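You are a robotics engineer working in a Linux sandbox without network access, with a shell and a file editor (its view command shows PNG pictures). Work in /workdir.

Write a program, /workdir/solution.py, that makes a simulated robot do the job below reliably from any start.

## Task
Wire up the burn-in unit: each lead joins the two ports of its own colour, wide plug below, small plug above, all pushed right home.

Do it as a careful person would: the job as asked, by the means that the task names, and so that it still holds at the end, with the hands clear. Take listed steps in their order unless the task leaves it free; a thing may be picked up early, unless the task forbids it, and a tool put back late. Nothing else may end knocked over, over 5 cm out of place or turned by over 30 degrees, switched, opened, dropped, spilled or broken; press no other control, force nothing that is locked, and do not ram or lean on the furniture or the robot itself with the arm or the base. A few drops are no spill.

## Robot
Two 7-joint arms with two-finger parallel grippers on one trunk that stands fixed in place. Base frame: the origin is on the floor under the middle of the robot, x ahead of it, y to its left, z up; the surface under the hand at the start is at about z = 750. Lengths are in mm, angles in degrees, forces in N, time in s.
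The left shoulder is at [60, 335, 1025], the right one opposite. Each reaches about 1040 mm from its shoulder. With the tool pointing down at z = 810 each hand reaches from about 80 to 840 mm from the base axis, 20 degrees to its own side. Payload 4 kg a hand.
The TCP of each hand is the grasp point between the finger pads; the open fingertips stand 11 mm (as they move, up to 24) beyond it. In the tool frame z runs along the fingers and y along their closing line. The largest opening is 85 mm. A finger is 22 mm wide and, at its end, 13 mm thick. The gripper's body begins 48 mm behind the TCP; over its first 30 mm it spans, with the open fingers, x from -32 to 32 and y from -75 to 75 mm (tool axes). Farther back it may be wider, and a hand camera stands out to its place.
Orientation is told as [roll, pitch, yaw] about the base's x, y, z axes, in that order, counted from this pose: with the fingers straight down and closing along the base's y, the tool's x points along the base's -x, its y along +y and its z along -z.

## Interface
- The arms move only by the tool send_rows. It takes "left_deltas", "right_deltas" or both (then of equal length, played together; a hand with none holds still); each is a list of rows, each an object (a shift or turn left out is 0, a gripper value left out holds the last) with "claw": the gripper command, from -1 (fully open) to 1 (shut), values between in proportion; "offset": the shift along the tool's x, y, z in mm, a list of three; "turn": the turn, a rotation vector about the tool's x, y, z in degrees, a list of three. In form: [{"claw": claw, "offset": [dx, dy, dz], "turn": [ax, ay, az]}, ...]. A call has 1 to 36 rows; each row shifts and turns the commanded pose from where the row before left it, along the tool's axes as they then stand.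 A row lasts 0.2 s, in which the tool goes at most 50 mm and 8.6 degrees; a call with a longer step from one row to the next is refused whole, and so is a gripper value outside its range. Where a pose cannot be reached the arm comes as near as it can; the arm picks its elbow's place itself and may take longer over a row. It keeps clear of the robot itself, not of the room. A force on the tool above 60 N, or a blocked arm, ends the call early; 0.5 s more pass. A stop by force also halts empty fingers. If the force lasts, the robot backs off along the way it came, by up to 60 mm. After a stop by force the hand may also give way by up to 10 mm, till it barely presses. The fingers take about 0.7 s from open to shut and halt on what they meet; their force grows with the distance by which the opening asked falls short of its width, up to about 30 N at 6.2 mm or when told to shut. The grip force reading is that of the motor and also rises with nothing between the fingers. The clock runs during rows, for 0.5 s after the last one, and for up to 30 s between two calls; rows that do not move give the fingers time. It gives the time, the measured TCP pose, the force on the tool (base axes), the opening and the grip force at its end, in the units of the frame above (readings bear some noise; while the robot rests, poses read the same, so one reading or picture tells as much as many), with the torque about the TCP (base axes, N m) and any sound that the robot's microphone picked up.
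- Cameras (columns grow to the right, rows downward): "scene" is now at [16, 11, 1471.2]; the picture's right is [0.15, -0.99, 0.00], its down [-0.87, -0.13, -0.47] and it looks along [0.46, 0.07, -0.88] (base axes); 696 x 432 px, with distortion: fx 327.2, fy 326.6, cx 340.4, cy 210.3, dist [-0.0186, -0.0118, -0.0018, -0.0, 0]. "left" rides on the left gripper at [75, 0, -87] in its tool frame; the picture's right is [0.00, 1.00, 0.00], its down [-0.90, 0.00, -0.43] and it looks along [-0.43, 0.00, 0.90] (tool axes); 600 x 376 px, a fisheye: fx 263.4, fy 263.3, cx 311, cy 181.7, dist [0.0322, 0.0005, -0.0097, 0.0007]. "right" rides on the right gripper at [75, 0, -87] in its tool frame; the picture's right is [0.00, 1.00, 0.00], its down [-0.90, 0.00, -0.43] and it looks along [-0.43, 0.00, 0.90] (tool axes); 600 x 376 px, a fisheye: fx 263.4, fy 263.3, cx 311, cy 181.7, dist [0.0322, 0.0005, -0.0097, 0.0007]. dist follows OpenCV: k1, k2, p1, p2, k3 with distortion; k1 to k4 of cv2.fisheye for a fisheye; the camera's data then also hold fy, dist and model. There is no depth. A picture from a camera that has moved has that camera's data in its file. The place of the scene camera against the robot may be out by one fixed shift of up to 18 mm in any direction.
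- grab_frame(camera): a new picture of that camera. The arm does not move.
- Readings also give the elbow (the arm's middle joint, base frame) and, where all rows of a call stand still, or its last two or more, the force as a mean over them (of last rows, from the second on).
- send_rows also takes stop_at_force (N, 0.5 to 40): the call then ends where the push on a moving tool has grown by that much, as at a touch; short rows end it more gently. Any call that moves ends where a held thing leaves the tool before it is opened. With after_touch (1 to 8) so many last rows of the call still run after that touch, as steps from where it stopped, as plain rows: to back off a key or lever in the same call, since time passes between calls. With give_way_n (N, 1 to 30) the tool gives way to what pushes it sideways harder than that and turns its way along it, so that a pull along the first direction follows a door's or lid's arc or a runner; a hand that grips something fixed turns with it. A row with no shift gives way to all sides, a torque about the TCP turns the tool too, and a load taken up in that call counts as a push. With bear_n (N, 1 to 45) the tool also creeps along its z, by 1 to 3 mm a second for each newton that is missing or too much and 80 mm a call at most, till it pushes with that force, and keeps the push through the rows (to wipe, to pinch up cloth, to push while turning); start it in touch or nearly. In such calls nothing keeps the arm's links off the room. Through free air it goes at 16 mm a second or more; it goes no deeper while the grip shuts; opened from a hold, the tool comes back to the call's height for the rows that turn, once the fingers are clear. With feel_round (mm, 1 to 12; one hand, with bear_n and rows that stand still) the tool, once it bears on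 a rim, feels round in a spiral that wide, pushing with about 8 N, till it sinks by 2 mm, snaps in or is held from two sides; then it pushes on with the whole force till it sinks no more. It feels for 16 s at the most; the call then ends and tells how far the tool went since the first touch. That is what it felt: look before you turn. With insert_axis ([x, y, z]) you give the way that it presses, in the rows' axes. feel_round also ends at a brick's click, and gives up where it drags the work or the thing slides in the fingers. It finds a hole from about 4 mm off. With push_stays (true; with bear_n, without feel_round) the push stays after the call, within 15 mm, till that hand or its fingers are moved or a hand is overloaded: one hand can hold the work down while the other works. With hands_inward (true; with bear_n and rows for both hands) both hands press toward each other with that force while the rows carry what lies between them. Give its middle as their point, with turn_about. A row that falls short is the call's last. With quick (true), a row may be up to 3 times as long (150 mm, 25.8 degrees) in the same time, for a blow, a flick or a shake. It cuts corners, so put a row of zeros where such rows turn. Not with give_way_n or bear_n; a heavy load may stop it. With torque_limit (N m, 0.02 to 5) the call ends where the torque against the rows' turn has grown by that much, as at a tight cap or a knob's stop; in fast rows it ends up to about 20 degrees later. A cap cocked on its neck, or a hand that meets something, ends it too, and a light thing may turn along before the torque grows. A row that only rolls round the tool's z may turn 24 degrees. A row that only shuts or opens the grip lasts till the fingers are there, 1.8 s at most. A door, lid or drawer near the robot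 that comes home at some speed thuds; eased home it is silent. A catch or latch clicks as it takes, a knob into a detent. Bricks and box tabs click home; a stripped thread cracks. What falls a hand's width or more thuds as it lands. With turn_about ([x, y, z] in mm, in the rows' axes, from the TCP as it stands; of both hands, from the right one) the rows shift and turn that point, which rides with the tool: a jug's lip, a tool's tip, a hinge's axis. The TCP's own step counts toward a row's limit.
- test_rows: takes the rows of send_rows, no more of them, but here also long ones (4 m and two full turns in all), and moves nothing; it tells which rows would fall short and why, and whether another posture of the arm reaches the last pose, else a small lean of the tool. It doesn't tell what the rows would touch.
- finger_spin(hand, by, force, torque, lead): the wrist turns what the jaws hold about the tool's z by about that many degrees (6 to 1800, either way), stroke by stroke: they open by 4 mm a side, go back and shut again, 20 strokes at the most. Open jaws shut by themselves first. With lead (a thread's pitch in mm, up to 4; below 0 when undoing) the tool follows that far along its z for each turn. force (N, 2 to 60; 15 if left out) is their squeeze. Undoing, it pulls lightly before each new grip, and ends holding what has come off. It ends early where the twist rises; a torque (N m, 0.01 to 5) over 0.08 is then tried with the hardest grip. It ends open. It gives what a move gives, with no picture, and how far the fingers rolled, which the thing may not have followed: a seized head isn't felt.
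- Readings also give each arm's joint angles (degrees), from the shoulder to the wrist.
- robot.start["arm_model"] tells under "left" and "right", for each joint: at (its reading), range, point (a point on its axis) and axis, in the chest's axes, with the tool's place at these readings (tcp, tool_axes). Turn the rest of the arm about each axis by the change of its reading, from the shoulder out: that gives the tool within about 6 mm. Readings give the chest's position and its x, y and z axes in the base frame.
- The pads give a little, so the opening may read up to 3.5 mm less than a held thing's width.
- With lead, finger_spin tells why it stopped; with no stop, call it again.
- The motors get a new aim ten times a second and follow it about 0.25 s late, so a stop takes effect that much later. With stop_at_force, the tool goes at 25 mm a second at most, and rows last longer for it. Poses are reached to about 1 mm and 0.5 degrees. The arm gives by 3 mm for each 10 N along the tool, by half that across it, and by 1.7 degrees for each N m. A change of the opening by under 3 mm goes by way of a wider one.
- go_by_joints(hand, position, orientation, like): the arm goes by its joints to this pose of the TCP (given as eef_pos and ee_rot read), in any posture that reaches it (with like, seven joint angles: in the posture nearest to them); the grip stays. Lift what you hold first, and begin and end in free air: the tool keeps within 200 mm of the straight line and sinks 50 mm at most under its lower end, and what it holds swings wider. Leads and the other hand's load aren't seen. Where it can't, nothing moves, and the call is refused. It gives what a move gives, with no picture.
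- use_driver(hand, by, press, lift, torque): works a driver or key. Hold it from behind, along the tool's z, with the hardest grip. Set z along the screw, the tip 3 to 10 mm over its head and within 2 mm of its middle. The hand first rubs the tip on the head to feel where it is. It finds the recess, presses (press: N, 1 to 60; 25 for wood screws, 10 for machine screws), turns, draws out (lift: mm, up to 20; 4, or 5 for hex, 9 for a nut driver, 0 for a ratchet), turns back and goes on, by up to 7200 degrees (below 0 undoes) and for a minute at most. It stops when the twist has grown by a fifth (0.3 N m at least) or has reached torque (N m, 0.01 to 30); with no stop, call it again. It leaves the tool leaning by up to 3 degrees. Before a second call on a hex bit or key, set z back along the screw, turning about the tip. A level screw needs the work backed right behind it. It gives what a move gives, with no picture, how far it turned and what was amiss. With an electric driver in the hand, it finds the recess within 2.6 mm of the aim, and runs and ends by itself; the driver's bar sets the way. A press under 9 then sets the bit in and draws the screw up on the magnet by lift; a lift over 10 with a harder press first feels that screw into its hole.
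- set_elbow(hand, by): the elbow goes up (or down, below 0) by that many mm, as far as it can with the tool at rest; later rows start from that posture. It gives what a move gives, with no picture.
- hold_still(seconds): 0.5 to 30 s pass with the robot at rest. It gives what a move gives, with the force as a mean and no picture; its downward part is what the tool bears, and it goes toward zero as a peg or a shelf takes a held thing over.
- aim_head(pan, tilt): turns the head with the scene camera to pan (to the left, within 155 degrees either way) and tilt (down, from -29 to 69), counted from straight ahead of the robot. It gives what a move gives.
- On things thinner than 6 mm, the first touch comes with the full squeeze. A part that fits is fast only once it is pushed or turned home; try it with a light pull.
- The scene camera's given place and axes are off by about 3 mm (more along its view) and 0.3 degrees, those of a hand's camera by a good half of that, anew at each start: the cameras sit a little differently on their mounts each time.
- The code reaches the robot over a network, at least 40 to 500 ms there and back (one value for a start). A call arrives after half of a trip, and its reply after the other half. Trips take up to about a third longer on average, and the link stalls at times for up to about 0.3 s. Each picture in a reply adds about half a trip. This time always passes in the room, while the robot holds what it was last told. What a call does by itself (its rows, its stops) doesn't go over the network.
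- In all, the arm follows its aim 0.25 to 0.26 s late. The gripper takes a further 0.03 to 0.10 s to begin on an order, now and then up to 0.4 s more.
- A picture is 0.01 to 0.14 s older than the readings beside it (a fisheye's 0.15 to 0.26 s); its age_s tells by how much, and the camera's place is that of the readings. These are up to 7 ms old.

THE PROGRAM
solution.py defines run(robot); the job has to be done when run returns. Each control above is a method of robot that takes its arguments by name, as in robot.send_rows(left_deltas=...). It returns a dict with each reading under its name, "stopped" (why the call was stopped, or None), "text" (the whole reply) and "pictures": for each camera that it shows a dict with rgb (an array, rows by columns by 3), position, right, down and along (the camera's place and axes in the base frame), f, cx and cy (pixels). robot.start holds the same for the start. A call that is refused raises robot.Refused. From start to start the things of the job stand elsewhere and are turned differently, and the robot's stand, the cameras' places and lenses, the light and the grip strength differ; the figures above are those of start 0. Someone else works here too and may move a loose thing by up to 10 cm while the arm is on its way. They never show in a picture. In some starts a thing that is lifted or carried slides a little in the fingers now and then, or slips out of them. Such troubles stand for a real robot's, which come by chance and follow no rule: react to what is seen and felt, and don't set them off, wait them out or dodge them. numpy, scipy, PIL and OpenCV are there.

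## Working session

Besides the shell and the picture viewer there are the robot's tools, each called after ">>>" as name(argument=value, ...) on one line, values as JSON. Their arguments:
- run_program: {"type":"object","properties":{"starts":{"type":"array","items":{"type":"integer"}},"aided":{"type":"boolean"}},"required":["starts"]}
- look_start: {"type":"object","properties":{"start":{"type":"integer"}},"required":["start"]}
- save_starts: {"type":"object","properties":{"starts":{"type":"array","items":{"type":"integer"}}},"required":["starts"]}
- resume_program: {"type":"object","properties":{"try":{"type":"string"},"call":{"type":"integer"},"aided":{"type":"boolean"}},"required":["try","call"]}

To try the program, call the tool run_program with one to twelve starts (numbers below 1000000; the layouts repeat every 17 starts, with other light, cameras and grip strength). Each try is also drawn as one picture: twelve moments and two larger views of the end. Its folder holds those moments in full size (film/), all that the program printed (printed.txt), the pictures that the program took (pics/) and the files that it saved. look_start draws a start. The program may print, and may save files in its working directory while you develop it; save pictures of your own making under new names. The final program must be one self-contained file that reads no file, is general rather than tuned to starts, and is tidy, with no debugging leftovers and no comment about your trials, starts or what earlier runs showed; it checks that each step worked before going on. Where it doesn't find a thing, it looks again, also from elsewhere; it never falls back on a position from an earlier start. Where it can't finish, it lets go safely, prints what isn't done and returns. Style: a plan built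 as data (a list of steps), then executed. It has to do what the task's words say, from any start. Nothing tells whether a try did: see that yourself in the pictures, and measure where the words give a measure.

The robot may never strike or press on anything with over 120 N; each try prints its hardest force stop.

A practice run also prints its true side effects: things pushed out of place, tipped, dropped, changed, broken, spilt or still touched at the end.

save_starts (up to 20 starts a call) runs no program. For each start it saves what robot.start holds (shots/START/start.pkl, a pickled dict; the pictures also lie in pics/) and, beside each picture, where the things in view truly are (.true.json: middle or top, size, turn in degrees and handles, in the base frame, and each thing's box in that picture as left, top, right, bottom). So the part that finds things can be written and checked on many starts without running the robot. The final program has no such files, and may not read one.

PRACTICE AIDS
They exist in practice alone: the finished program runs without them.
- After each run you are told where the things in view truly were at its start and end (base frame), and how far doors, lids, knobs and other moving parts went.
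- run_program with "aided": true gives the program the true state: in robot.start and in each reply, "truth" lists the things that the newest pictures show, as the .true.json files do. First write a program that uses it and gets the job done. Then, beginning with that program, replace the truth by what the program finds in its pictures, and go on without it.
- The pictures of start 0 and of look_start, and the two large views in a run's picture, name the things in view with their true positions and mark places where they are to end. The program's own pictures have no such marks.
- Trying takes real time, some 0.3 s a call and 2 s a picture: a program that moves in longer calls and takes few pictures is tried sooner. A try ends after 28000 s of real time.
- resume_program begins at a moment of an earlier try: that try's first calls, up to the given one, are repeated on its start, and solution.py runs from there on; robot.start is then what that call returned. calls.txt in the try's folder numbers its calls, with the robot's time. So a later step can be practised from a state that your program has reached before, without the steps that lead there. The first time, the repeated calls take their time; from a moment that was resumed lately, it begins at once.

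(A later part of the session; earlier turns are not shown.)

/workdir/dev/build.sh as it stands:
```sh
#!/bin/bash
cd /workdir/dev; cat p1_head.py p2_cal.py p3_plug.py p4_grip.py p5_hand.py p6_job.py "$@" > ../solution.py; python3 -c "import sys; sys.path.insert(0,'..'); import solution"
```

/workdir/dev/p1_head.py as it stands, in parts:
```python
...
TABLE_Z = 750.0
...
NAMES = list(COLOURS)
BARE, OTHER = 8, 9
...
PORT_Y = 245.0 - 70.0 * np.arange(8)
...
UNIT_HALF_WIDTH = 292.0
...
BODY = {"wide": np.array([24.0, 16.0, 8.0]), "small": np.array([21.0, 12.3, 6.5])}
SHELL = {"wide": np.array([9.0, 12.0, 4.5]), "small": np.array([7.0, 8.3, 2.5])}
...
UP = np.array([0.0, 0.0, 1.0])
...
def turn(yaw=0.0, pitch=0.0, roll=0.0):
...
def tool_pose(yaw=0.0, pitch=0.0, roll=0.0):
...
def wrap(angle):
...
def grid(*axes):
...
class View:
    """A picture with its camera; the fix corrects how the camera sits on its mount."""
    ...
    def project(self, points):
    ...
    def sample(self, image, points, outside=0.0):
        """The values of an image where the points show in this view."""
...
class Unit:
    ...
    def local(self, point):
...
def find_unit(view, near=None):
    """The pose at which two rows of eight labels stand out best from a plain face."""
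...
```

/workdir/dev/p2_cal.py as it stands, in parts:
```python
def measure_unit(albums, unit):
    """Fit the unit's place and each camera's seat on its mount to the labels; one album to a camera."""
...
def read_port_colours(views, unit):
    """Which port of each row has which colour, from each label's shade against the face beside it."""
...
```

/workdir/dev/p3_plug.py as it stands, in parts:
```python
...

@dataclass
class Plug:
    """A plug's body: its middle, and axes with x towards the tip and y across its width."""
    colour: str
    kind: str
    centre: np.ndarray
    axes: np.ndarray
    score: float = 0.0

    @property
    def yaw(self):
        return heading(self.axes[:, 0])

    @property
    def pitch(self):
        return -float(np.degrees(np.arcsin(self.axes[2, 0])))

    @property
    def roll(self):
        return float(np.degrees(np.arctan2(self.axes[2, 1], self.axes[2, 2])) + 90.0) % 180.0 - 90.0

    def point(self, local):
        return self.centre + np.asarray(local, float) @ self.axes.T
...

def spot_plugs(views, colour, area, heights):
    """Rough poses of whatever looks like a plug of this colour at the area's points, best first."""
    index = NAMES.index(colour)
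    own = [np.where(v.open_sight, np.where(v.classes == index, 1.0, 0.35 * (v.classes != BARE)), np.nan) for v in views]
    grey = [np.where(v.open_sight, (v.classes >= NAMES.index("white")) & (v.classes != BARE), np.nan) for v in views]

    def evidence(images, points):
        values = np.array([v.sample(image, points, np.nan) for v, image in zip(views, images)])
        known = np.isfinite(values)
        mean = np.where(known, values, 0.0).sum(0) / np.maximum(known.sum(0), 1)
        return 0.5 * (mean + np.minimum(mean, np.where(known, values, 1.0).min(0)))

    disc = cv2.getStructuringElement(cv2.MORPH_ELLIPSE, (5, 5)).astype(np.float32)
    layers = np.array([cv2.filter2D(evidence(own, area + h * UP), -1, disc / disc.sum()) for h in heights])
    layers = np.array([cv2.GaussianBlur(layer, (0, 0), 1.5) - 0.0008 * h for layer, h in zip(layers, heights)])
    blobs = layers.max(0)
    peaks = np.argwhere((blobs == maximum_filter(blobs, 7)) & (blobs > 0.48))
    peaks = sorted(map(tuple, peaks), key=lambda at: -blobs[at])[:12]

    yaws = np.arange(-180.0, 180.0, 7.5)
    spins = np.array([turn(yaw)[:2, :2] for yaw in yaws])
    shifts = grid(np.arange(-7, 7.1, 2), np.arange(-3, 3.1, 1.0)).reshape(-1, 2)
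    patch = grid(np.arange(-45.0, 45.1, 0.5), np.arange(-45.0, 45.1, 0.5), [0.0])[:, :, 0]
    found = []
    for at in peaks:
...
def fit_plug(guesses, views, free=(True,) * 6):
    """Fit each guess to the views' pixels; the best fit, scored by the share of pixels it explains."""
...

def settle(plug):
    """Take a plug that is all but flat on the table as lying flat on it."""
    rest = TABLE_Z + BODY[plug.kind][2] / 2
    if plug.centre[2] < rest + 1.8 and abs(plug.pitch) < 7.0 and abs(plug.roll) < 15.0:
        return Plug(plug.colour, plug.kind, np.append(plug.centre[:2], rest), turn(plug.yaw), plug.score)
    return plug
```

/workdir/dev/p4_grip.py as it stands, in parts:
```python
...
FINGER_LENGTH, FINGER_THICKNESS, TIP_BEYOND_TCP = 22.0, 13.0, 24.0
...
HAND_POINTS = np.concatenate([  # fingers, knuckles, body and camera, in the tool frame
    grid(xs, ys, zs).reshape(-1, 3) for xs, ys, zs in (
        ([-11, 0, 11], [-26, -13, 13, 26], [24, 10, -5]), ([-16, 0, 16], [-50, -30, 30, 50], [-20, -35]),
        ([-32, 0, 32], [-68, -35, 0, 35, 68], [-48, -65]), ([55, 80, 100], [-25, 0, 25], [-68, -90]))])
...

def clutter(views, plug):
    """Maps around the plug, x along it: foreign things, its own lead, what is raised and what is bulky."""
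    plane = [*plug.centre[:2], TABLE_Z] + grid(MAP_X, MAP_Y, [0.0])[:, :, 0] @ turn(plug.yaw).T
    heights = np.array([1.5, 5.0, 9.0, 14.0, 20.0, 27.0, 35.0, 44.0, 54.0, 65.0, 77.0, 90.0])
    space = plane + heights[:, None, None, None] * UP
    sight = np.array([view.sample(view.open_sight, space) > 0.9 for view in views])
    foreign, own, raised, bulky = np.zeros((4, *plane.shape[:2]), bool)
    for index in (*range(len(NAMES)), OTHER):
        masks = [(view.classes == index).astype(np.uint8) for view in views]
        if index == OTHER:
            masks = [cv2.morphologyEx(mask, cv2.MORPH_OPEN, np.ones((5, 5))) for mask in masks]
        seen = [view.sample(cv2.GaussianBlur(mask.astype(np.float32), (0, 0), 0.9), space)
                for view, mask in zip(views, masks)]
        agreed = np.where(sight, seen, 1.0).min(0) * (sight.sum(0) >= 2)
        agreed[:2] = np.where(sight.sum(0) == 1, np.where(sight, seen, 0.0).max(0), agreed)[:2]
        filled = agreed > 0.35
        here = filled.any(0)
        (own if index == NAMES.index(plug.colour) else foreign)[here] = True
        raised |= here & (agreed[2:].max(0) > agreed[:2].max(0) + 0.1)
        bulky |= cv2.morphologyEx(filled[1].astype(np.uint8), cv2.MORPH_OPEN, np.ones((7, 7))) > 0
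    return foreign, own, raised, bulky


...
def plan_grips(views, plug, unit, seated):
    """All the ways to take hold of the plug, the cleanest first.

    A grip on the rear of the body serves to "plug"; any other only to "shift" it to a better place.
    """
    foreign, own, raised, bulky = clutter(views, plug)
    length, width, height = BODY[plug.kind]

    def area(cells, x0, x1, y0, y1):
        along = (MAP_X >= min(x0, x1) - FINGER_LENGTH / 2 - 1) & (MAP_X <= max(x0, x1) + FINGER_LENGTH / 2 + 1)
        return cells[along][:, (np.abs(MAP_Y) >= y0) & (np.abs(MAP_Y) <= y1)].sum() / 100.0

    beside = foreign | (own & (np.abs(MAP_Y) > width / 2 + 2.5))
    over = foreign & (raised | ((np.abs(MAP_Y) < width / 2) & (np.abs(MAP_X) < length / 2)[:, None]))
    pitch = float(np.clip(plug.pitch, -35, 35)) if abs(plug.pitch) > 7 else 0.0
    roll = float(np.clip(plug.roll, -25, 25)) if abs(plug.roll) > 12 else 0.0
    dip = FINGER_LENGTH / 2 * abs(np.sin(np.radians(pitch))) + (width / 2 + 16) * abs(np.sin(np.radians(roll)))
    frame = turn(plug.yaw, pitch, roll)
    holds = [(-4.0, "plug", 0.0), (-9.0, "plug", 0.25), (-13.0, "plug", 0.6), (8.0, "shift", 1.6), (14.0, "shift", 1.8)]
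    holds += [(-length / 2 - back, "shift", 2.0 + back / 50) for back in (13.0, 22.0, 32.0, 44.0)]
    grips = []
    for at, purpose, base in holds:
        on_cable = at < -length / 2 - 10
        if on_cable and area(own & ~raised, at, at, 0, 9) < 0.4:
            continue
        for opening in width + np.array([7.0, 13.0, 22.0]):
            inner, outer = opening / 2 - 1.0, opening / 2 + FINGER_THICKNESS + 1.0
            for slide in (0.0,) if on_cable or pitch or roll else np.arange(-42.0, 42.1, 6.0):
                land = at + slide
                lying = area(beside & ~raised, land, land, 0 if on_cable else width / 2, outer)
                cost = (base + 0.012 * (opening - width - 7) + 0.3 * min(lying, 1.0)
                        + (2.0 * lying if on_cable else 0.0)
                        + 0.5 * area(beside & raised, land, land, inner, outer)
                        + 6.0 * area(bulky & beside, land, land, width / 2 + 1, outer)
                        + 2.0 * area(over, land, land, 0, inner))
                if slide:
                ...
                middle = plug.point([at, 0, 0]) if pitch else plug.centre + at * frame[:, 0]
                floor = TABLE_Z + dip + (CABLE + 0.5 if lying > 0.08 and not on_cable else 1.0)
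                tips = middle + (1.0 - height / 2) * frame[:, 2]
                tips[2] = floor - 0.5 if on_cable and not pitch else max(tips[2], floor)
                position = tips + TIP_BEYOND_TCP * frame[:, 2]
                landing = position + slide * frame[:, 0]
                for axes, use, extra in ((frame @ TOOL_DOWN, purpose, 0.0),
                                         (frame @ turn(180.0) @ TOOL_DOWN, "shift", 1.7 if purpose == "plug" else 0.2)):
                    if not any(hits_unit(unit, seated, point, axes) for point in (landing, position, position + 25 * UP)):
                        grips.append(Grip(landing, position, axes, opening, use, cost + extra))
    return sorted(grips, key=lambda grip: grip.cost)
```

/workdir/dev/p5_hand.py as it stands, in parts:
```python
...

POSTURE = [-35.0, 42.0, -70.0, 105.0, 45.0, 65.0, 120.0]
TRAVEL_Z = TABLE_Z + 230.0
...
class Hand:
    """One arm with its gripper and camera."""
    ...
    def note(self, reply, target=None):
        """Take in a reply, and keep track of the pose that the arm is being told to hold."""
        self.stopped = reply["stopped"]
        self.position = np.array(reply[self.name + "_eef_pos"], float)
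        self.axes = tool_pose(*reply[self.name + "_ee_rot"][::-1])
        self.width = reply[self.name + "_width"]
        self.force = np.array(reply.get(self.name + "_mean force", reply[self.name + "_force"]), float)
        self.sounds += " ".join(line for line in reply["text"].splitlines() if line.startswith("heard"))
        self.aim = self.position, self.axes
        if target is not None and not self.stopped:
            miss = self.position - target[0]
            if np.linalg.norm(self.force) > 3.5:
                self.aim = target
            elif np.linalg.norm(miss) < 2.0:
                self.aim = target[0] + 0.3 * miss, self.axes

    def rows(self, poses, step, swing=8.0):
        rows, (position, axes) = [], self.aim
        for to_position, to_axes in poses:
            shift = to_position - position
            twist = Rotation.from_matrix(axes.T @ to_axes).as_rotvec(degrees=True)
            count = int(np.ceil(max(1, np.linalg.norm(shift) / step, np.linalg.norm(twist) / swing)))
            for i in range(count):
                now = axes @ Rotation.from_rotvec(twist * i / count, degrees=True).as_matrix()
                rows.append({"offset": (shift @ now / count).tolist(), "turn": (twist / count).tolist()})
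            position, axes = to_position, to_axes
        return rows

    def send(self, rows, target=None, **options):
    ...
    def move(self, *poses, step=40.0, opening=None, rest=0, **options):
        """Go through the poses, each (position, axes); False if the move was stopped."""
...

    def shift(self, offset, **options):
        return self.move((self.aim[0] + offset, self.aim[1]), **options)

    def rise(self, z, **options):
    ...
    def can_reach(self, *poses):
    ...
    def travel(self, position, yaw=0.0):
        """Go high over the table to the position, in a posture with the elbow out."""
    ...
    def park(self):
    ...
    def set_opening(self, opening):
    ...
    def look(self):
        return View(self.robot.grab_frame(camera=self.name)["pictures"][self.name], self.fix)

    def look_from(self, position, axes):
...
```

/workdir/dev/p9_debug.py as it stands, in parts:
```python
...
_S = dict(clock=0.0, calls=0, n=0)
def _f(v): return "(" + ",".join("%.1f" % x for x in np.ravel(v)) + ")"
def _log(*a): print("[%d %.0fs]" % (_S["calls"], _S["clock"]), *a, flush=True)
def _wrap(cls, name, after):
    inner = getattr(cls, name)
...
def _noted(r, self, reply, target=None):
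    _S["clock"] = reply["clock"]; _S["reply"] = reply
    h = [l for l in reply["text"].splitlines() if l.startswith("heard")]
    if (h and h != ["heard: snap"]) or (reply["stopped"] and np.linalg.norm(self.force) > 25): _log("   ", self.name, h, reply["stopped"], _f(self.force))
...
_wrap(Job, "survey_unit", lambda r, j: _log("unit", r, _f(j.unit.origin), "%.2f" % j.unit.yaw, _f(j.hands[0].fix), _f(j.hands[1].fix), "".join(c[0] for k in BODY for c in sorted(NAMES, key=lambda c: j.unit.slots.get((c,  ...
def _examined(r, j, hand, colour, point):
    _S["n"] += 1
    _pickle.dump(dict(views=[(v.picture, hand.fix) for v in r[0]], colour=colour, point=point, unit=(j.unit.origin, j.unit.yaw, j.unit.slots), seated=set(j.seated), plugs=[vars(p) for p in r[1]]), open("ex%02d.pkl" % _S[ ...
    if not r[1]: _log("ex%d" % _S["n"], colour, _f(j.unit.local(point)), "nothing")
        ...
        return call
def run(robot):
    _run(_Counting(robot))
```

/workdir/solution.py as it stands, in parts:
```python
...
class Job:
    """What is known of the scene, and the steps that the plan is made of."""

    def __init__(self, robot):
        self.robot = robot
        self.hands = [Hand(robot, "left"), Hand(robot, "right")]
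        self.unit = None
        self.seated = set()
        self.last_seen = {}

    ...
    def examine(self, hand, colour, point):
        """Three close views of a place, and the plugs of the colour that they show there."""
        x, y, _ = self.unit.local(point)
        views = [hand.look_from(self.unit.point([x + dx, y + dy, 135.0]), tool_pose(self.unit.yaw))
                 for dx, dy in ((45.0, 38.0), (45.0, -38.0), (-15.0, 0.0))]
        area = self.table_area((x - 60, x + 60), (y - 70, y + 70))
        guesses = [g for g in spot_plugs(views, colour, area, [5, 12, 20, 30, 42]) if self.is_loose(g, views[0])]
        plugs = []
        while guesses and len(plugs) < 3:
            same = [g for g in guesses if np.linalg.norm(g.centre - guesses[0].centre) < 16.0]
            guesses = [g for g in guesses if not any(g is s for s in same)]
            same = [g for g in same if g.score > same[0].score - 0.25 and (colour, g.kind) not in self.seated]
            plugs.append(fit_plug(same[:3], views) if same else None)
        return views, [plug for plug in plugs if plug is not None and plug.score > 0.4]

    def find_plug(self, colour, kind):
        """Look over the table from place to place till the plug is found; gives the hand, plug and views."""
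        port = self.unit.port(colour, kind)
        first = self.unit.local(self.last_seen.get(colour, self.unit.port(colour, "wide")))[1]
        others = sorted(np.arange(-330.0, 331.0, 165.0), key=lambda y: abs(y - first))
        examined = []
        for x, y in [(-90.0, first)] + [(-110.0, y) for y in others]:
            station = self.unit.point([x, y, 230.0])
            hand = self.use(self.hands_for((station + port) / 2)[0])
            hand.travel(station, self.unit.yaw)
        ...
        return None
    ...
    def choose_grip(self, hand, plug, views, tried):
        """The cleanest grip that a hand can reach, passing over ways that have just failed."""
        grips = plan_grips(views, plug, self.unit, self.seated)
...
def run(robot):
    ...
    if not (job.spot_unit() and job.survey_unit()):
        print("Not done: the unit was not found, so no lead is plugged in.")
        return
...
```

```bash
cd /workdir; python3 - <<'E'
s=open('dev/p5_hand.py').read()
s=s.replace("POSTURE = [-35.0, 42.0, -70.0, 105.0, 45.0, 65.0, 120.0]","POSTURE = [-35.0, 42.0, -70.0, 105.0, -135.0, -65.0, -60.0]  # elbow out, the wrist free to turn either way")
i=s.index("        self.aim = self.position, self.axes\n"); j=s.index("    def rows(")
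s=s[:i]+'''        self.aim = self.position, self.axes
        if target is not None and not self.stopped:
            miss = self.position - target[0]
            twist = Rotation.from_matrix(self.axes @ target[1].T).as_rotvec()
            if np.linalg.norm(self.force) > 3.5:
                self.aim = target
            elif np.linalg.norm(miss) < 8.0 and np.linalg.norm(twist) < 0.05:
                self.aim = target[0] + 0.5 * miss, Rotation.from_rotvec(0.5 * twist).as_matrix() @ target[1]

'''+s[j:]
s=s.replace('''    def shift(self, offset''','''    def settle(self, position, axes):
        """Come to rest closely on a pose that the hand has about reached."""
        for _ in range(3):
            if np.linalg.norm(self.position - position) < 0.9:
                break
            self.move((position, axes))

    def shift(self, offset''')
open('dev/p5_hand.py','w').write(s)

s=open('dev/p3_plug.py').read()
s=s.replace("def spot_plugs(views, colour, area, heights):","def spot_plugs(views, colour, area, allowed, heights):")
s=s.replace("at the area's points, best first","at the area's allowed points, best first")
s=s.replace("    blobs = layers.max(0)\n","    blobs = layers.max(0) * allowed\n")
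s=s.replace("def settle(plug):","def lay_flat(plug):")
s+='''

def lying_on_top(view, area):
    """How clearly each lead (row) is seen to cross over each other lead (column) in the area."""
    masks = np.array([view.sample((view.classes == index) & view.open_sight, area) for index in range(len(NAMES))])
    rays = []
    for angle in np.radians(np.arange(0.0, 180.0, 10.0)):
        ray = np.zeros((41, 41), np.float32)
        for r in np.arange(6.0, 18.1):
            ray[round(20 + r * np.cos(angle)), round(20 + r * np.sin(angle))] += 1 / 13
        rays.append(ray)
    runs = [np.max([np.minimum(cv2.filter2D(mask, -1, ray), cv2.filter2D(mask, -1, ray[::-1, ::-1])) for ray in rays], 0)
            for mask in masks]
    gaps = (np.array(runs) > 0.55) & (masks < 0.25)
    return np.einsum("axy,bxy->ab", (masks > 0.6) * 1.0, gaps * 1.0)
'''
open('dev/p3_plug.py','w').write(s)

s=open('dev/p4_grip.py').read()
s=s.replace("[1.5, 5.0, 9.0, 14.0, 20.0, 27.0, 35.0, 44.0, 54.0, 65.0, 77.0, 90.0]","np.arange(1.5, plug.centre[2] - TABLE_Z + 12.0, 4.0)").replace("np.array(np.arange(1.5, plug.centre[2] - TABLE_Z + 12.0, 4.0))","np.arange(1.5, plug.centre[2] - TABLE_Z + 12.0, 4.0)")
s=s.replace('''    roll = float(np.clip(plug.roll, -25, 25)) if abs(plug.roll) > 12 else 0.0
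    dip = FINGER_LENGTH / 2 * abs(np.sin(np.radians(pitch))) + (width / 2 + 16) * abs(np.sin(np.radians(roll)))
    frame = turn(plug.yaw, pitch, roll)
''','''    dip = FINGER_LENGTH / 2 * abs(np.sin(np.radians(pitch)))
    frame = turn(plug.yaw, pitch)
''')
s=s.replace("if on_cable or pitch or roll else","if on_cable or pitch else")
s=s.replace("for point in (landing, position, position + 25 * UP))","for point in (landing + 12 * UP, position))")
s=s.replace("    length, width, height = BODY[plug.kind]\n\n    def area","    length, width, height = BODY[plug.kind]\n    height = width if abs(plug.roll) > 45 else height\n\n    def area")
open('dev/p4_grip.py','w').write(s)
E
cat > dev/p6_job.py <<'E'


# ---------------------------------------------------------------- the job

ATTEMPTS, ROUNDS = 6, 3
LOOK_HEIGHT, CARRY_HEIGHT = 135.0, 120.0
OUTSIDE = -150.0  # hanging leads stay nearer to the unit than this
SKIM = 12.0  # fingers raised by this much clear what lies on the table
PUSH = 22.0


def at_height(point, height):
    return np.array([point[0], point[1], TABLE_Z + height])


class Job:
    """What is known of the scene, and the steps that the plan is made of."""

    def __init__(self, robot):
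        self.robot = robot
        self.hands = [Hand(robot, "left"), Hand(robot, "right")]
        self.unit = None
        self.seated = set()
        self.last_seen = {}

    def use(self, hand):
        for other in self.hands:
            if other is not hand:
                other.park()
        return hand

    def hand_for(self, point):
        return self.use(self.hands[int(point[1] < 0)])

    # -- getting to know the scene

    def spot_unit(self):
        for hand in self.hands:
            hand.park()
        for pan, tilt in ((0, 58), (0, 48), (15, 55), (-15, 55)):
            self.robot.aim_head(pan=pan, tilt=tilt)
            self.robot.hold_still(seconds=0.5)
            self.unit = find_unit(View(self.robot.grab_frame(camera="scene")["pictures"]["scene"]))
            if self.unit is not None:
                return True
        return False

    def survey_unit(self):
        stations = [(-10, 160, 185, 0, -25), (-20, 190, 170, 50, -20), (-20, 110, 170, -50, -20),
                    (-45, 90, 105, 0, -25), (-45, 210, 105, 0, -25), (-70, 140, 110, 0, 0)]
        albums = [[], []]
        for back in (0.0, 25.0, -15.0):
            for hand, album in zip(self.hands, albums):
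                self.use(hand).travel(self.unit.point([-90.0, 170.0 * hand.side, 230.0]), self.unit.yaw)
                album[:0] = [hand.look_from(self.unit.point([x - back, y * hand.side, z]),
                                            tool_pose(self.unit.yaw + yaw * hand.side, pitch)).picture
                             for x, y, z, yaw, pitch in stations]
            rough = [find_unit(View(album[0]), self.unit) or self.unit for album in albums]
            fit = measure_unit(albums, Unit(np.mean([u.origin for u in rough], 0), np.mean([u.yaw for u in rough])))
            if fit is not None:
                self.unit, (self.hands[0].fix, self.hands[1].fix) = fit
                self.unit.slots = read_port_colours([View(picture, hand.fix) for hand, album in zip(self.hands, albums)
                                                     for picture in album], self.unit)
                return True
        return False

    def order_leads(self):
        """The leads in the order to take them: what lies on top first, else what lies nearest to the unit."""
        on_top, sightings = np.zeros((8, 8)), {colour: [] for colour in NAMES}
        for y in (-300.0, -150.0, 0.0, 150.0, 300.0):
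            _, view = self.overview(self.unit.point([-85.0, y, 200.0]))
            on_top += lying_on_top(view, self.table_area((-240, -10), (y - 95, y + 95), 1.0) + 3.0 * UP)
            for colour in NAMES:
                sightings[colour] += self.spot([view], colour, (-240, 60), (y - 110, y + 110), [5])[:1]
        for colour, plugs in sightings.items():
            if plugs:
                self.last_seen[colour] = max(plugs, key=lambda plug: plug.score).centre
        covers = on_top > on_top.T + 2
        waiting = sorted(range(8), key=lambda i: -self.last_seen.get(NAMES[i], np.zeros(3)) @ self.unit.inward)
        order = []
        while waiting:
            order.append(min(waiting, key=lambda i: covers[waiting, i].sum()))
            waiting.remove(order[-1])
        return [NAMES[i] for i in order]

    # -- finding a plug

    def table_area(self, xs, ys, step=2.0):
        return self.unit.point(grid(np.arange(*xs, step), np.arange(*ys, step), [0.0])[:, :, 0])

    def overview(self, station, hand=None):
        hand = hand or self.hand_for(station)
        hand.travel(at_height(station, 230.0), self.unit.yaw)
        return hand, hand.look_from(station, tool_pose(self.unit.yaw))

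    def spot(self, views, colour, xs, ys, heights):
        """Rough poses of loose plugs on the mat, leaving out the unit and the plugs that sit in it."""
        area, view = self.table_area(xs, ys), views[-1]
        x, y, _ = np.moveaxis(self.unit.local(area), -1, 0)
        allowed = (x < -6.0) | (np.abs(y) > UNIT_HALF_WIDTH + 6.0)
        allowed &= cv2.blur(view.sample(view.classes == BARE, area, 1.0), (25, 25)) > 0.3
        for key in self.seated:
            if key[0] == colour and len(views) == 1:
                home = view.project(self.unit.port(*key) - 14.0 * self.unit.inward)
                allowed &= np.linalg.norm(view.project(area + heights[0] * UP) - home, axis=2) > 12.0
        homes = [self.unit.port(*key) - 12.0 * self.unit.inward for key in self.seated]
        return [plug for plug in spot_plugs(views, colour, area, allowed, heights)
                if all(np.linalg.norm(plug.centre - home) > 15.0 for home in homes)]

    def examine(self, hand, colour, point):
        """Three close views of a place, and the plugs of the colour that they show there."""
        x, y, _ = self.unit.local(point)
        views = [hand.look_from(self.unit.point([x + dx, y + dy, LOOK_HEIGHT]), tool_pose(self.unit.yaw))
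                 for dx, dy in ((45.0, 38.0), (45.0, -38.0), (-15.0, 0.0))]
        guesses = self.spot(views, colour, (x - 60, x + 60), (y - 70, y + 70), [5, 12, 20, 30, 42])
        plugs = []
        while guesses and len(plugs) < 3:
            first = guesses[0]
            same = [g for g in guesses if np.linalg.norm(g.centre - first.centre) < 16.0]
            guesses = [g for g in guesses if np.linalg.norm(g.centre - first.centre) >= 16.0]
            plugs.append(fit_plug([g for g in same if g.score > first.score - 0.25][:4], views))
        return views, [plug for plug in plugs if plug is not None and plug.score > 0.4]

    def find_plug(self, colour, kind):
        """Look over the table from place to place till the plug is found; gives the hand, plug and views."""
        port = self.unit.port(colour, kind)
        first = self.unit.local(self.last_seen.get(colour, port))[1]
        others = sorted(np.arange(-330.0, 331.0, 165.0), key=lambda y: abs(y - first))
        examined = []
        for x, y in [(-80.0, first)] + [(-110.0, y) for y in others]:
            station = self.unit.point([x, y, 230.0])
            hand, view = self.overview(station, self.hand_for(station + port))
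            guesses = self.spot([view], colour, (-290, 60), (y - 230, y + 230), [5])
            for guess in sorted(guesses, key=lambda g: -g.score - 0.2 * (g.kind == kind))[:6]:
                if any(np.linalg.norm(guess.centre - point) < 35.0 for point in examined):
                    continue
                examined.append(guess.centre)
                if hand.side * (guess.centre + port)[1] < -120.0:
                    hand = self.hand_for(guess.centre + port)
                    hand.travel(at_height(guess.centre, 230.0), self.unit.yaw)
                views, plugs = self.examine(hand, colour, guess.centre)
                plugs = [plug for plug in plugs if plug.kind == kind]
                if plugs:
                    plug = lay_flat(max(plugs, key=lambda plug: plug.score))
                    self.last_seen[colour] = plug.centre
                    return hand, plug, views
        return None

    # -- handling a plug

    def doorway(self, plug, point):
        """Where to come down or go up for a point, so as not to reach through a hanging lead."""
        x, y, _ = self.unit.local(point)
        if any(key[0] != plug.colour and abs(self.unit.local(self.unit.port(*key))[1] - y) < 130.0 for key in self.seated):
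            return point + min(0.0, OUTSIDE - x) * self.unit.inward
        return point

    def choose_grip(self, hand, plug, views, tried):
        """The cleanest grip that a hand can reach, passing over ways that have just failed."""
        grips = plan_grips(views, plug, self.unit, self.seated)
        grips.sort(key=lambda grip: grip.cost + sum(0.5 * (np.linalg.norm(grip.landing - spot) < 5) for spot in tried))
        port = self.unit.port(plug.colour, plug.kind) - 15.0 * self.unit.inward + 21.0 * UP
        verdicts = {}
        for grip in grips:
            way = grip.purpose, bool(grip.axes[:, 0] @ plug.axes[:, 0] < 0)
            if way not in verdicts:
                poses = [(at_height(grip.landing, LOOK_HEIGHT), grip.axes), (grip.position, grip.axes)]
                if grip.purpose == "plug":
                    poses += [poses[0], (port, tool_pose(self.unit.yaw))]
                hands = sorted(self.hands, key=lambda other: other is not hand)
                verdicts[way] = next((other for other in hands if other.can_reach(*poses)), None)
            if verdicts[way] is not None:
                return verdicts[way], grip
        return None

    def pick_up(self, hand, plug, grip):
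        """Take the grip and draw the plug out; False, with the hand empty and clear, if it did not take."""
        hover = grip.landing + SKIM * UP
        door = self.doorway(plug, hover)
        if self.use(hand).parked:
            hand.travel(at_height(door, 230.0), self.unit.yaw)
        hand.move((at_height(door, LOOK_HEIGHT), grip.axes), opening=grip.opening, rest=2)
        hand.move((door + 8.0 * UP, grip.axes), step=20.0)
        hand.move((door, grip.axes), (hover, grip.axes), step=5.0, stop_at_force=6.0)
        if not hand.stopped:
            hand.settle(hover, grip.axes)
            hand.move((grip.landing, grip.axes), step=3.0, stop_at_force=6.0)
        if np.linalg.norm(hand.position - grip.landing) < 3.5:
            hand.move((grip.position, grip.axes), step=4.0, stop_at_force=6.0)
        held = np.linalg.norm(hand.position - grip.position) < 3.5
        if held:
            hand.set_opening(0.0)
            held = 1.0 < hand.width < BODY[plug.kind][1] + (1.2 if grip.purpose == "plug" else 5.0)
        if not held:
            hand.set_opening(grip.opening)
            hand.shift(SKIM * UP, step=6.0)
            hand.move((self.doorway(plug, hand.position), hand.axes), step=8.0)
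            hand.rise(TABLE_Z + LOOK_HEIGHT, step=20.0)
            return None
        hold = Hold(plug, grip, hand.position, hand.axes)
        drawn = hand.position - 15.0 * turn(plug.yaw)[:, 0] + 3.0 * UP
        hand.move((drawn, hold.axes), (self.doorway(plug, drawn) + (SKIM - 3.0) * UP, hold.axes), step=6.0)
        return hold

    def let_go(self, hand, opening):
        hand.set_opening(opening)
        hand.shift(-25.0 * hand.axes[:, 2], step=12.0)
        hand.rise(TABLE_Z + LOOK_HEIGHT, step=20.0)

    def put_down(self, hand, hold):
        """Lay the plug down in the open, flat and pointing at the unit as far as the arm allows."""
        plug, grip = hold.plug, hold.grip
        y = self.unit.local(plug.centre)[1]
        spot = self.unit.point([OUTSIDE - 10.0, np.clip(y, -280.0, 320.0), 0.0])
        swing = wrap(self.unit.yaw - plug.yaw)
        on_edge = abs(hand.width - BODY[plug.kind][2]) < 1.0 or abs(plug.roll) > 45.0
        roll = -50.0 * np.sign(plug.roll or 1.0) * on_edge
        for share in (1.0, 0.7, 0.4, 0.0):
            spin = turn(plug.yaw + share * swing, 0.0, roll) @ turn(plug.yaw, plug.pitch).T
            axes = spin @ grip.axes
            position = spot + spin @ (grip.position - plug.centre)
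            position[2] = TABLE_Z + 4.0 - (HAND_POINTS @ axes.T)[:, 2].min()
            above = position + max(hand.position[2] - position[2], 8.0) * UP
            if hand.can_reach((above, axes), (position, axes)):
                hand.move((above, axes), (position + 8.0 * UP, axes), step=10.0)
                hand.move((position, axes), step=4.0, stop_at_force=6.0)
                break
        self.let_go(hand, grip.opening)

    def side_step(self, colour, kind):
        """The way round a cable that hangs from the port above."""
        slot = self.unit.slots[colour, kind]
        taken = [self.unit.slots[key] for key in self.seated if key[1] == "small"]
        if kind == "small" or slot not in taken:
            return np.zeros(3)
        side = max((1, -1), key=lambda side: (slot - side not in taken, side * PORT_Y[slot]))
        return 35.0 * side * turn(self.unit.yaw)[:, 1]

    def push_home(self, hand, hold):
        """Carry the plug over the other leads to its port and push it in; else take it back out."""
        plug, inward = hold.plug, self.unit.inward
        width = BODY[plug.kind][1]
        axes = tool_pose(self.unit.yaw, hold.lean)
        mouth = self.unit.port(plug.colour, plug.kind) - axes @ hold.tip
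        entry = mouth - 14.0 * inward + self.side_step(plug.colour, plug.kind)
        height = CARRY_HEIGHT + hold.tip[2]
        hand.rise(TABLE_Z + height, step=15.0)
        hand.move((at_height(entry, height), axes), step=15.0)
        if abs(hand.width - width) > 1.2:
            return False
        hand.move((entry, axes), (mouth - 6.0 * inward, axes), step=12.0)
        hand.settle(mouth - 6.0 * inward, axes)
        hand.look()
        hand.sounds = hand.sounds.replace("snap", "")
        if abs(hand.width - width) < 1.2:
            hand.move((mouth + 34.0 * inward, axes), step=2.0, stop_at_force=PUSH)
        if "snap" not in hand.sounds and abs(hand.width - width) < 1.2:
            hand.send([{}, {}], bear_n=PUSH, feel_round=5.0, insert_axis=(inward @ hand.axes).tolist())
        if "snap" in hand.sounds:
            return True
        hand.shift(-20.0 * inward, step=5.0)
        hand.rise(TABLE_Z + height, step=15.0)
        return False

    def connect(self, colour, kind):
        tried = []
        for _ in range(ATTEMPTS):
            found = self.find_plug(colour, kind)
            if found is None:
                return False
            hand, plug, views = found
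            choice = self.choose_grip(hand, plug, views, tried)
            if choice is None:
                return False
            hand, grip = choice
            tried.append(grip.landing)
            hold = self.pick_up(hand, plug, grip)
            if hold is None:
                continue
            if grip.purpose == "plug" and abs(hand.width - BODY[kind][1]) < 1.2 and self.push_home(hand, hold):
                self.let_go(hand, BODY[kind][1] + 10.0)
                self.seated.add((colour, kind))
                return True
            self.put_down(hand, hold)
        return False

    def inspect(self):
        for y in (-210.0, -70.0, 70.0, 210.0):
            hand = self.hand_for(self.unit.point([0.0, y, 0.0]))
            hand.travel(self.unit.point([-60.0, y, 230.0]), self.unit.yaw)
            views = [hand.look_from(self.unit.point([x, y + dy, z]), tool_pose(self.unit.yaw))
                     for x, dy, z in ((65.0, -35.0, 160.0), (65.0, 35.0, 160.0))]
            _pickle.dump([(v.picture, hand.fix) for v in views], open("insp%d.pkl" % y, "wb"))


def run(robot):
    job = Job(robot)
    if not (job.spot_unit() and job.survey_unit()):
        print("Not done: the unit was not found, so no lead is plugged in.")
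        return
    plan = [(colour, kind) for colour in job.order_leads() for kind in BODY]
    for _ in range(ROUNDS):
        for colour, kind in plan:
            if (colour, kind) not in job.seated and (kind == "wide" or (colour, "wide") in job.seated):
                job.connect(colour, kind)
    job.inspect()
    for hand in job.hands:
        hand.park()
    print("Not done:", [step for step in plan if step not in job.seated])
E
python3 - <<'E'
s=open('/workdir/dev/p4_grip.py').read()
s=s.replace('''def clutter(''','''@dataclass
class Hold:
    """A plug in the fingers, with the pose that the hand had when they shut."""
    plug: Plug
    grip: Grip
    position: np.ndarray
    axes: np.ndarray

    @property
    def tip(self):
        """The plug's tip in the tool frame; the fingers have centred it."""
        reach = BODY[self.plug.kind][0] / 2 + SHELL[self.plug.kind][0]
        return (self.plug.point([reach, 0.0, 0.0]) - self.position) @ self.axes * [1.0, 0.0, 1.0]

    @property
    def lean(self):
        """The pitch of the tool that makes the plug level."""
        forward = self.plug.axes[:, 0] @ self.axes
        return -float(np.degrees(np.arctan2(forward[2], -forward[0])))


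def clutter(''')
open('/workdir/dev/p4_grip.py','w').write(s)
s=open('/workdir/dev/p9_debug.py').read()
s=s.replace('''    h = [l for l''','''    _M.write("%d %.0f %s %s ypr %s miss %s F %s w %.1f %s %s\\n" % (_S["calls"], _S["clock"], self.name[0], _f(self.position), _f(reply[self.name + "_ee_rot"][::-1]), _f(self.position - target[0]) if target else "-", _f(self.force), self.width, (reply["stopped"] or "")[:30], " ".join(l for l in reply["text"].splitlines() if l.startswith("heard")))); _M.flush()
    h = [l for l''')
s=s.replace('def _f(v)','_M = None\ndef _f(v)').replace("def run(robot):\n","def run(robot):\n    global _M; _M = open('moves.txt', 'w')\n")
s=s.replace('def _examined(','_wrap(Job, "order_leads", lambda r, j: _log("order", r))\n_wrap(Job, "overview", lambda r, j, *a: _pickle.dump((r[1].picture, r[0].fix, j.unit.origin, j.unit.yaw), open("ov%03d.pkl" % _S["calls"], "wb")))\ndef _examined(')
# keep the console short: full log to a file, only trouble on the console
s=s.replace('''def _log(*a): print("[%d %.0fs]" % (_S["calls"], _S["clock"]), *a, flush=True)''','''def _log(*a):
    with open("log.txt", "a") as f: print("[%d %.0fs]" % (_S["calls"], _S["clock"]), *a, file=f)''')
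open('/workdir/dev/p9_debug.py','w').write(s)
E
dev/build.sh p9_debug.py
```

```text
(no output)
```

>>> run_program(starts=[0,1,4,5,13,16])

```text
start 0: the program ran to its end; ended at 1131 s after 617 calls; force stops 0; side effects: none; picture: runs/013_start0/film.png
truly, at the start (base frame, mm): red test lead middle [240.0, 340.0, 752.0]; red wide plug middle [352.0, 356.0, 754.0], turned -92.0 degrees; red small plug middle [351.0, 316.0, 753.0], turned -92.0 degrees; black test lead middle [335.0, 345.0, 754.0]; black wide plug middle [447.0, 325.0, 754.0], turned -113.0 degrees; black small plug middle [431.0, 289.0, 753.0], turned -113.0 degrees; white test lead middle [331.0, 196.0, 752.0]; white wide plug middle [435.0, 229.0, 754.0], turned -75.0 degrees; white small plug middle [446.0, 190.0, 753.0], turned -75.0 degrees; orange test lead middle [284.0, 146.0, 752.0]; orange wide plug middle [395.0, 168.0, 754.0], turned -89.0 degrees; orange small plug middle [396.0, 128.0, 753.0], turned -89.0 degrees; yellow test lead middle [296.0, 58.0, 752.0]; yellow wide plug middle [404.0, 94.0, 754.0], turned -82.0 degrees; yellow small plug middle [410.0, 54.0, 753.0], turned -82.0 degrees; purple test lead middle [256.0, -46.0, 752.0]
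truly, at the end (base frame, mm): red test lead middle [267.0, 282.0, 754.0]; red wide plug middle [369.0, 284.0, 758.0], turned -95.0 degrees; red small plug middle [374.0, 298.0, 753.0], turned -79.0 degrees; black test lead middle [432.0, 142.0, 777.0]; black wide plug middle [481.0, 196.0, 782.0], turned -92.0 degrees; black small plug middle [457.0, 234.0, 755.0], turned 161.0 degrees; white test lead middle [373.0, 283.0, 763.0]; white wide plug middle [481.0, 334.0, 782.0], turned -83.0 degrees; white small plug middle [476.0, 206.0, 756.0], turned -96.0 degrees; orange test lead middle [435.0, -38.0, 792.0]; orange wide plug middle [482.0, 55.0, 782.0], turned -90.0 degrees; orange small plug middle [538.0, -85.0, 842.0], turned -90.0 degrees; yellow test lead middle [432.0, 216.0, 790.0]; yellow wide plug middle [482.0, 125.0, 782.0], turned -90.0 degrees; yellow small plug middle [538.0, 265.0, 842.0], turned -90.0 degrees; purple test lead middle [437.0, -163.0, 794.0]
Not done: [('red', 'small')]

start 1: the program ran to its end; ended at 1145 s after 667 calls; force stops 0; side effects: none; picture: runs/013_start1/film.png
truly, at the start (base frame, mm): red test lead middle [343.0, 346.0, 752.0]; red wide plug middle [456.0, 354.0, 754.0], turned -96.0 degrees; red small plug middle [452.0, 314.0, 753.0], turned -96.0 degrees; black test lead middle [348.0, 247.0, 752.0]; black wide plug middle [461.0, 236.0, 754.0], turned -106.0 degrees; black small plug middle [450.0, 197.0, 753.0], turned -106.0 degrees; white test lead middle [336.0, 134.0, 752.0]; white wide plug middle [450.0, 131.0, 754.0], turned -101.0 degrees; white small plug middle [442.0, 92.0, 753.0], turned -101.0 degrees; orange test lead middle [334.0, 36.0, 752.0]; orange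 wide plug middle [447.0, 52.0, 754.0], turned -92.0 degrees; orange small plug middle [445.0, 12.0, 753.0], turned -92.0 degrees; yellow test lead middle [327.0, -56.0, 753.0]; yellow wide plug middle [437.0, -40.0, 754.0], turned -89.0 degrees; yellow small plug middle [439.0, -76.0, 753.0], turned -94.0 degrees; purple test lead middle [346.0, -109.0, 753.0]
truly, at the end (base frame, mm): red test lead middle [491.0, 230.0, 785.0]; red wide plug middle [532.0, 165.0, 782.0], turned -90.0 degrees; red small plug middle [588.0, 235.0, 842.0], turned -90.0 degrees; black test lead middle [505.0, 33.0, 787.0]; black wide plug middle [532.0, 95.0, 782.0], turned -90.0 degrees; black small plug middle [588.0, 25.0, 842.0], turned -91.0 degrees; white test lead middle [466.0, 146.0, 785.0]; white wide plug middle [532.0, 235.0, 782.0], turned -90.0 degrees; white small plug middle [588.0, 95.0, 842.0], turned -90.0 degrees; orange test lead middle [484.0, -138.0, 796.0]; orange wide plug middle [533.0, -45.0, 782.0], turned -90.0 degrees; orange small plug middle [588.0, -185.0, 842.0], turned -90.0 degrees; yellow test lead middle [472.0, 116.0, 799.0]; yellow wide plug middle [533.0, 25.0, 782.0], turned -90.0 degrees; yellow small plug middle [588.0, 165.0, 842.0], turned -90.0 degrees; purple test lead middle [425.0, -161.0, 760.0]
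Not done: [('purple', 'small'), ('blue', 'wide'), ('blue', 'small')]

start 4: the program ran to its end; ended at 881 s after 544 calls; force stops 0; side effects: none; picture: runs/013_start4/film.png
truly, at the start (base frame, mm): red test lead middle [455.0, 218.0, 752.0]; red wide plug middle [559.0, 263.0, 754.0], turned -77.0 degrees; red small plug middle [568.0, 224.0, 753.0], turned -77.0 degrees; black test lead middle [401.0, 92.0, 752.0]; black wide plug middle [497.0, 153.0, 754.0], turned -68.0 degrees; black small plug middle [512.0, 116.0, 753.0], turned -68.0 degrees; white test lead middle [479.0, 112.0, 755.0]; white wide plug middle [590.0, 99.0, 754.0], turned -107.0 degrees; white small plug middle [579.0, 61.0, 753.0], turned -107.0 degrees; orange test lead middle [436.0, -56.0, 753.0]; orange wide plug middle [535.0, 5.0, 754.0], turned -66.0 degrees; orange small plug middle [543.0, -31.0, 753.0], turned -69.0 degrees; yellow test lead middle [464.0, -111.0, 753.0]; yellow wide plug middle [575.0, -96.0, 754.0], turned -89.0 degrees; yellow small plug middle [575.0, -136.0, 753.0], turned -92.0 degrees; purple test lead middle [431.0, -221.0, 752.0]
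truly, at the end (base frame, mm): red test lead middle [578.0, 187.0, 792.0]; red wide plug middle [632.0, 115.0, 782.0], turned -90.0 degrees; red small plug middle [688.0, 185.0, 842.0], turned -90.0 degrees; black test lead middle [581.0, -31.0, 801.0]; black wide plug middle [632.0, 45.0, 782.0], turned -90.0 degrees; black small plug middle [688.0, -25.0, 842.0], turned -90.0 degrees; white test lead middle [570.0, 97.0, 782.0]; white wide plug middle [632.0, 185.0, 782.0], turned -90.0 degrees; white small plug middle [687.0, 46.0, 842.0], turned -96.0 degrees; orange test lead middle [564.0, -213.0, 777.0]; orange wide plug middle [590.0, -105.0, 754.0], turned -54.0 degrees; orange small plug middle [687.0, -233.0, 842.0], turned -100.0 degrees; yellow test lead middle [576.0, 61.0, 785.0]; yellow wide plug middle [632.0, -24.0, 782.0], turned -93.0 degrees; yellow small plug middle [686.0, 113.0, 842.0], turned -77.0 degrees; purple test lead middle [530.0, -267.0, 758.0]
Not done: [('purple', 'small')]

start 5: the program ran to its end; ended at 957 s after 557 calls; force stops 0; side effects: none; picture: runs/013_start5/film.png
truly, at the start (base frame, mm): red test lead middle [392.0, 367.0, 752.0]; red wide plug middle [505.0, 373.0, 754.0], turned -97.0 degrees; red small plug middle [500.0, 333.0, 753.0], turned -97.0 degrees; black test lead middle [334.0, 287.0, 752.0]; black wide plug middle [447.0, 281.0, 754.0], turned -103.0 degrees; black small plug middle [438.0, 242.0, 753.0], turned -103.0 degrees; white test lead middle [326.0, 170.0, 753.0]; white wide plug middle [423.0, 218.0, 754.0], turned 125.0 degrees; white small plug middle [436.0, 158.0, 755.0], turned 79.0 degrees; orange test lead middle [379.0, 125.0, 752.0]; orange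 wide plug middle [491.0, 144.0, 754.0], turned -90.0 degrees; orange small plug middle [489.0, 104.0, 753.0], turned -90.0 degrees; yellow test lead middle [367.0, -21.0, 754.0]; yellow wide plug middle [476.0, 9.0, 754.0], turned -90.0 degrees; yellow small plug middle [480.0, -34.0, 754.0], turned -83.0 degrees; purple test lead middle [397.0, -25.0, 753.0]
truly, at the end (base frame, mm): red test lead middle [491.0, 278.0, 784.0]; red wide plug middle [533.0, 215.0, 782.0], turned -90.0 degrees; red small plug middle [588.0, 285.0, 842.0], turned -90.0 degrees; black test lead middle [477.0, 69.0, 805.0]; black wide plug middle [533.0, 145.0, 782.0], turned -90.0 degrees; black small plug middle [588.0, 75.0, 842.0], turned -90.0 degrees; white test lead middle [476.0, 190.0, 793.0]; white wide plug middle [533.0, 285.0, 782.0], turned 90.0 degrees; white small plug middle [588.0, 145.0, 842.0], turned 90.0 degrees; orange test lead middle [502.0, -81.0, 782.0]; orange wide plug middle [532.0, 5.0, 781.0], turned -91.0 degrees; orange small plug middle [588.0, -135.0, 842.0], turned -90.0 degrees; yellow test lead middle [529.0, 79.0, 803.0]; yellow wide plug middle [532.0, 75.0, 782.0], turned -90.0 degrees; yellow small plug middle [588.0, 215.0, 842.0], turned -88.0 degrees; purple test lead middle [524.0, -99.0, 793.0]
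Not done: []

start 13: the program ran to its end; ended at 1563 s after 989 calls; force stops 0; side effects: none; picture: runs/013_start13/film.png
truly, at the start (base frame, mm): red test lead middle [309.0, 301.0, 752.0]; red wide plug middle [396.0, 373.0, 754.0], turned -61.0 degrees; red small plug middle [416.0, 338.0, 753.0], turned -61.0 degrees; black test lead middle [285.0, 203.0, 752.0]; black wide plug middle [403.0, 215.0, 754.0], turned -96.0 degrees; black small plug middle [387.0, 166.0, 754.0], turned -89.0 degrees; white test lead middle [367.0, 178.0, 752.0]; white wide plug middle [477.0, 205.0, 754.0], turned -88.0 degrees; white small plug middle [480.0, 163.0, 753.0], turned -85.0 degrees; orange test lead middle [358.0, 65.0, 753.0]; orange wide plug middle [469.0, 88.0, 754.0], turned -84.0 degrees; orange small plug middle [470.0, 49.0, 753.0], turned -90.0 degrees; yellow test lead middle [356.0, 16.0, 753.0]; yellow wide plug middle [467.0, 25.0, 754.0], turned -103.0 degrees; yellow small plug middle [465.0, -25.0, 753.0], turned -95.0 degrees; purple test lead middle [301.0, -27.0, 753.0]
truly, at the end (base frame, mm): red test lead middle [478.0, 287.0, 793.0]; red wide plug middle [533.0, 215.0, 782.0], turned -90.0 degrees; red small plug middle [588.0, 285.0, 842.0], turned -90.0 degrees; black test lead middle [462.0, 81.0, 793.0]; black wide plug middle [533.0, 145.0, 782.0], turned -90.0 degrees; black small plug middle [588.0, 75.0, 842.0], turned -90.0 degrees; white test lead middle [466.0, 191.0, 786.0]; white wide plug middle [532.0, 285.0, 782.0], turned -90.0 degrees; white small plug middle [588.0, 145.0, 842.0], turned -90.0 degrees; orange test lead middle [492.0, 15.0, 792.0]; orange wide plug middle [532.0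, 5.0, 782.0], turned -90.0 degrees; orange small plug middle [554.0, -85.0, 811.0], turned -148.0 degrees; yellow test lead middle [400.0, 61.0, 763.0]; yellow wide plug middle [532.0, 75.0, 782.0], turned 90.0 degrees; yellow small plug middle [402.0, -47.0, 758.0], turned 52.0 degrees; purple test lead middle [481.0, -212.0, 799.0]
Not done: [('green', 'wide'), ('green', 'small'), ('yellow', 'small')]

start 16: the program ran to its end; ended at 2231 s after 1400 calls; force stops 0; side effects: none; picture: runs/013_start16/film.png
truly, at the start (base frame, mm): red test lead middle [405.0, 295.0, 752.0]; red wide plug middle [518.0, 285.0, 754.0], turned -105.0 degrees; red small plug middle [507.0, 246.0, 753.0], turned -105.0 degrees; black test lead middle [367.0, 192.0, 752.0]; black wide plug middle [480.0, 181.0, 754.0], turned -106.0 degrees; black small plug middle [470.0, 143.0, 753.0], turned -106.0 degrees; white test lead middle [383.0, 117.0, 752.0]; white wide plug middle [495.0, 100.0, 754.0], turned -109.0 degrees; white small plug middle [482.0, 62.0, 753.0], turned -109.0 degrees; orange test lead middle [385.0, 14.0, 752.0]; orange wide plug middle [496.0, -9.0, 754.0], turned -112.0 degrees; orange small plug middle [481.0, -46.0, 753.0], turned -112.0 degrees; yellow test lead middle [378.0, -120.0, 752.0]; yellow wide plug middle [479.0, -96.0, 754.0], turned -70.0 degrees; yellow small plug middle [493.0, -134.0, 753.0], turned -70.0 degrees; purple test lead middle [321.0, -160.0, 752.0]
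truly, at the end (base frame, mm): red test lead middle [478.0, 187.0, 792.0]; red wide plug middle [532.0, 115.0, 782.0], turned -90.0 degrees; red small plug middle [588.0, 185.0, 842.0], turned -90.0 degrees; black test lead middle [487.0, -35.0, 802.0]; black wide plug middle [532.0, 45.0, 782.0], turned -90.0 degrees; black small plug middle [588.0, -25.0, 842.0], turned -90.0 degrees; white test lead middle [486.0, 77.0, 781.0]; white wide plug middle [532.0, 185.0, 782.0], turned -90.0 degrees; white small plug middle [588.0, 45.0, 842.0], turned -90.0 degrees; orange test lead middle [424.0, -108.0, 758.0]; orange wide plug middle [530.0, -96.0, 780.0], turned -86.0 degrees; orange small plug middle [512.0, -49.0, 754.0], turned -52.0 degrees; yellow test lead middle [378.0, -120.0, 752.0]; yellow wide plug middle [479.0, -94.0, 754.0], turned -71.0 degrees; yellow small plug middle [493.0, -134.0, 753.0], turned -70.0 degrees; purple test lead middle [417.0, -243.0, 759.0]
Not done: [('orange', 'small'), ('yellow', 'wide'), ('yellow', 'small'), ('purple', 'small')]
```

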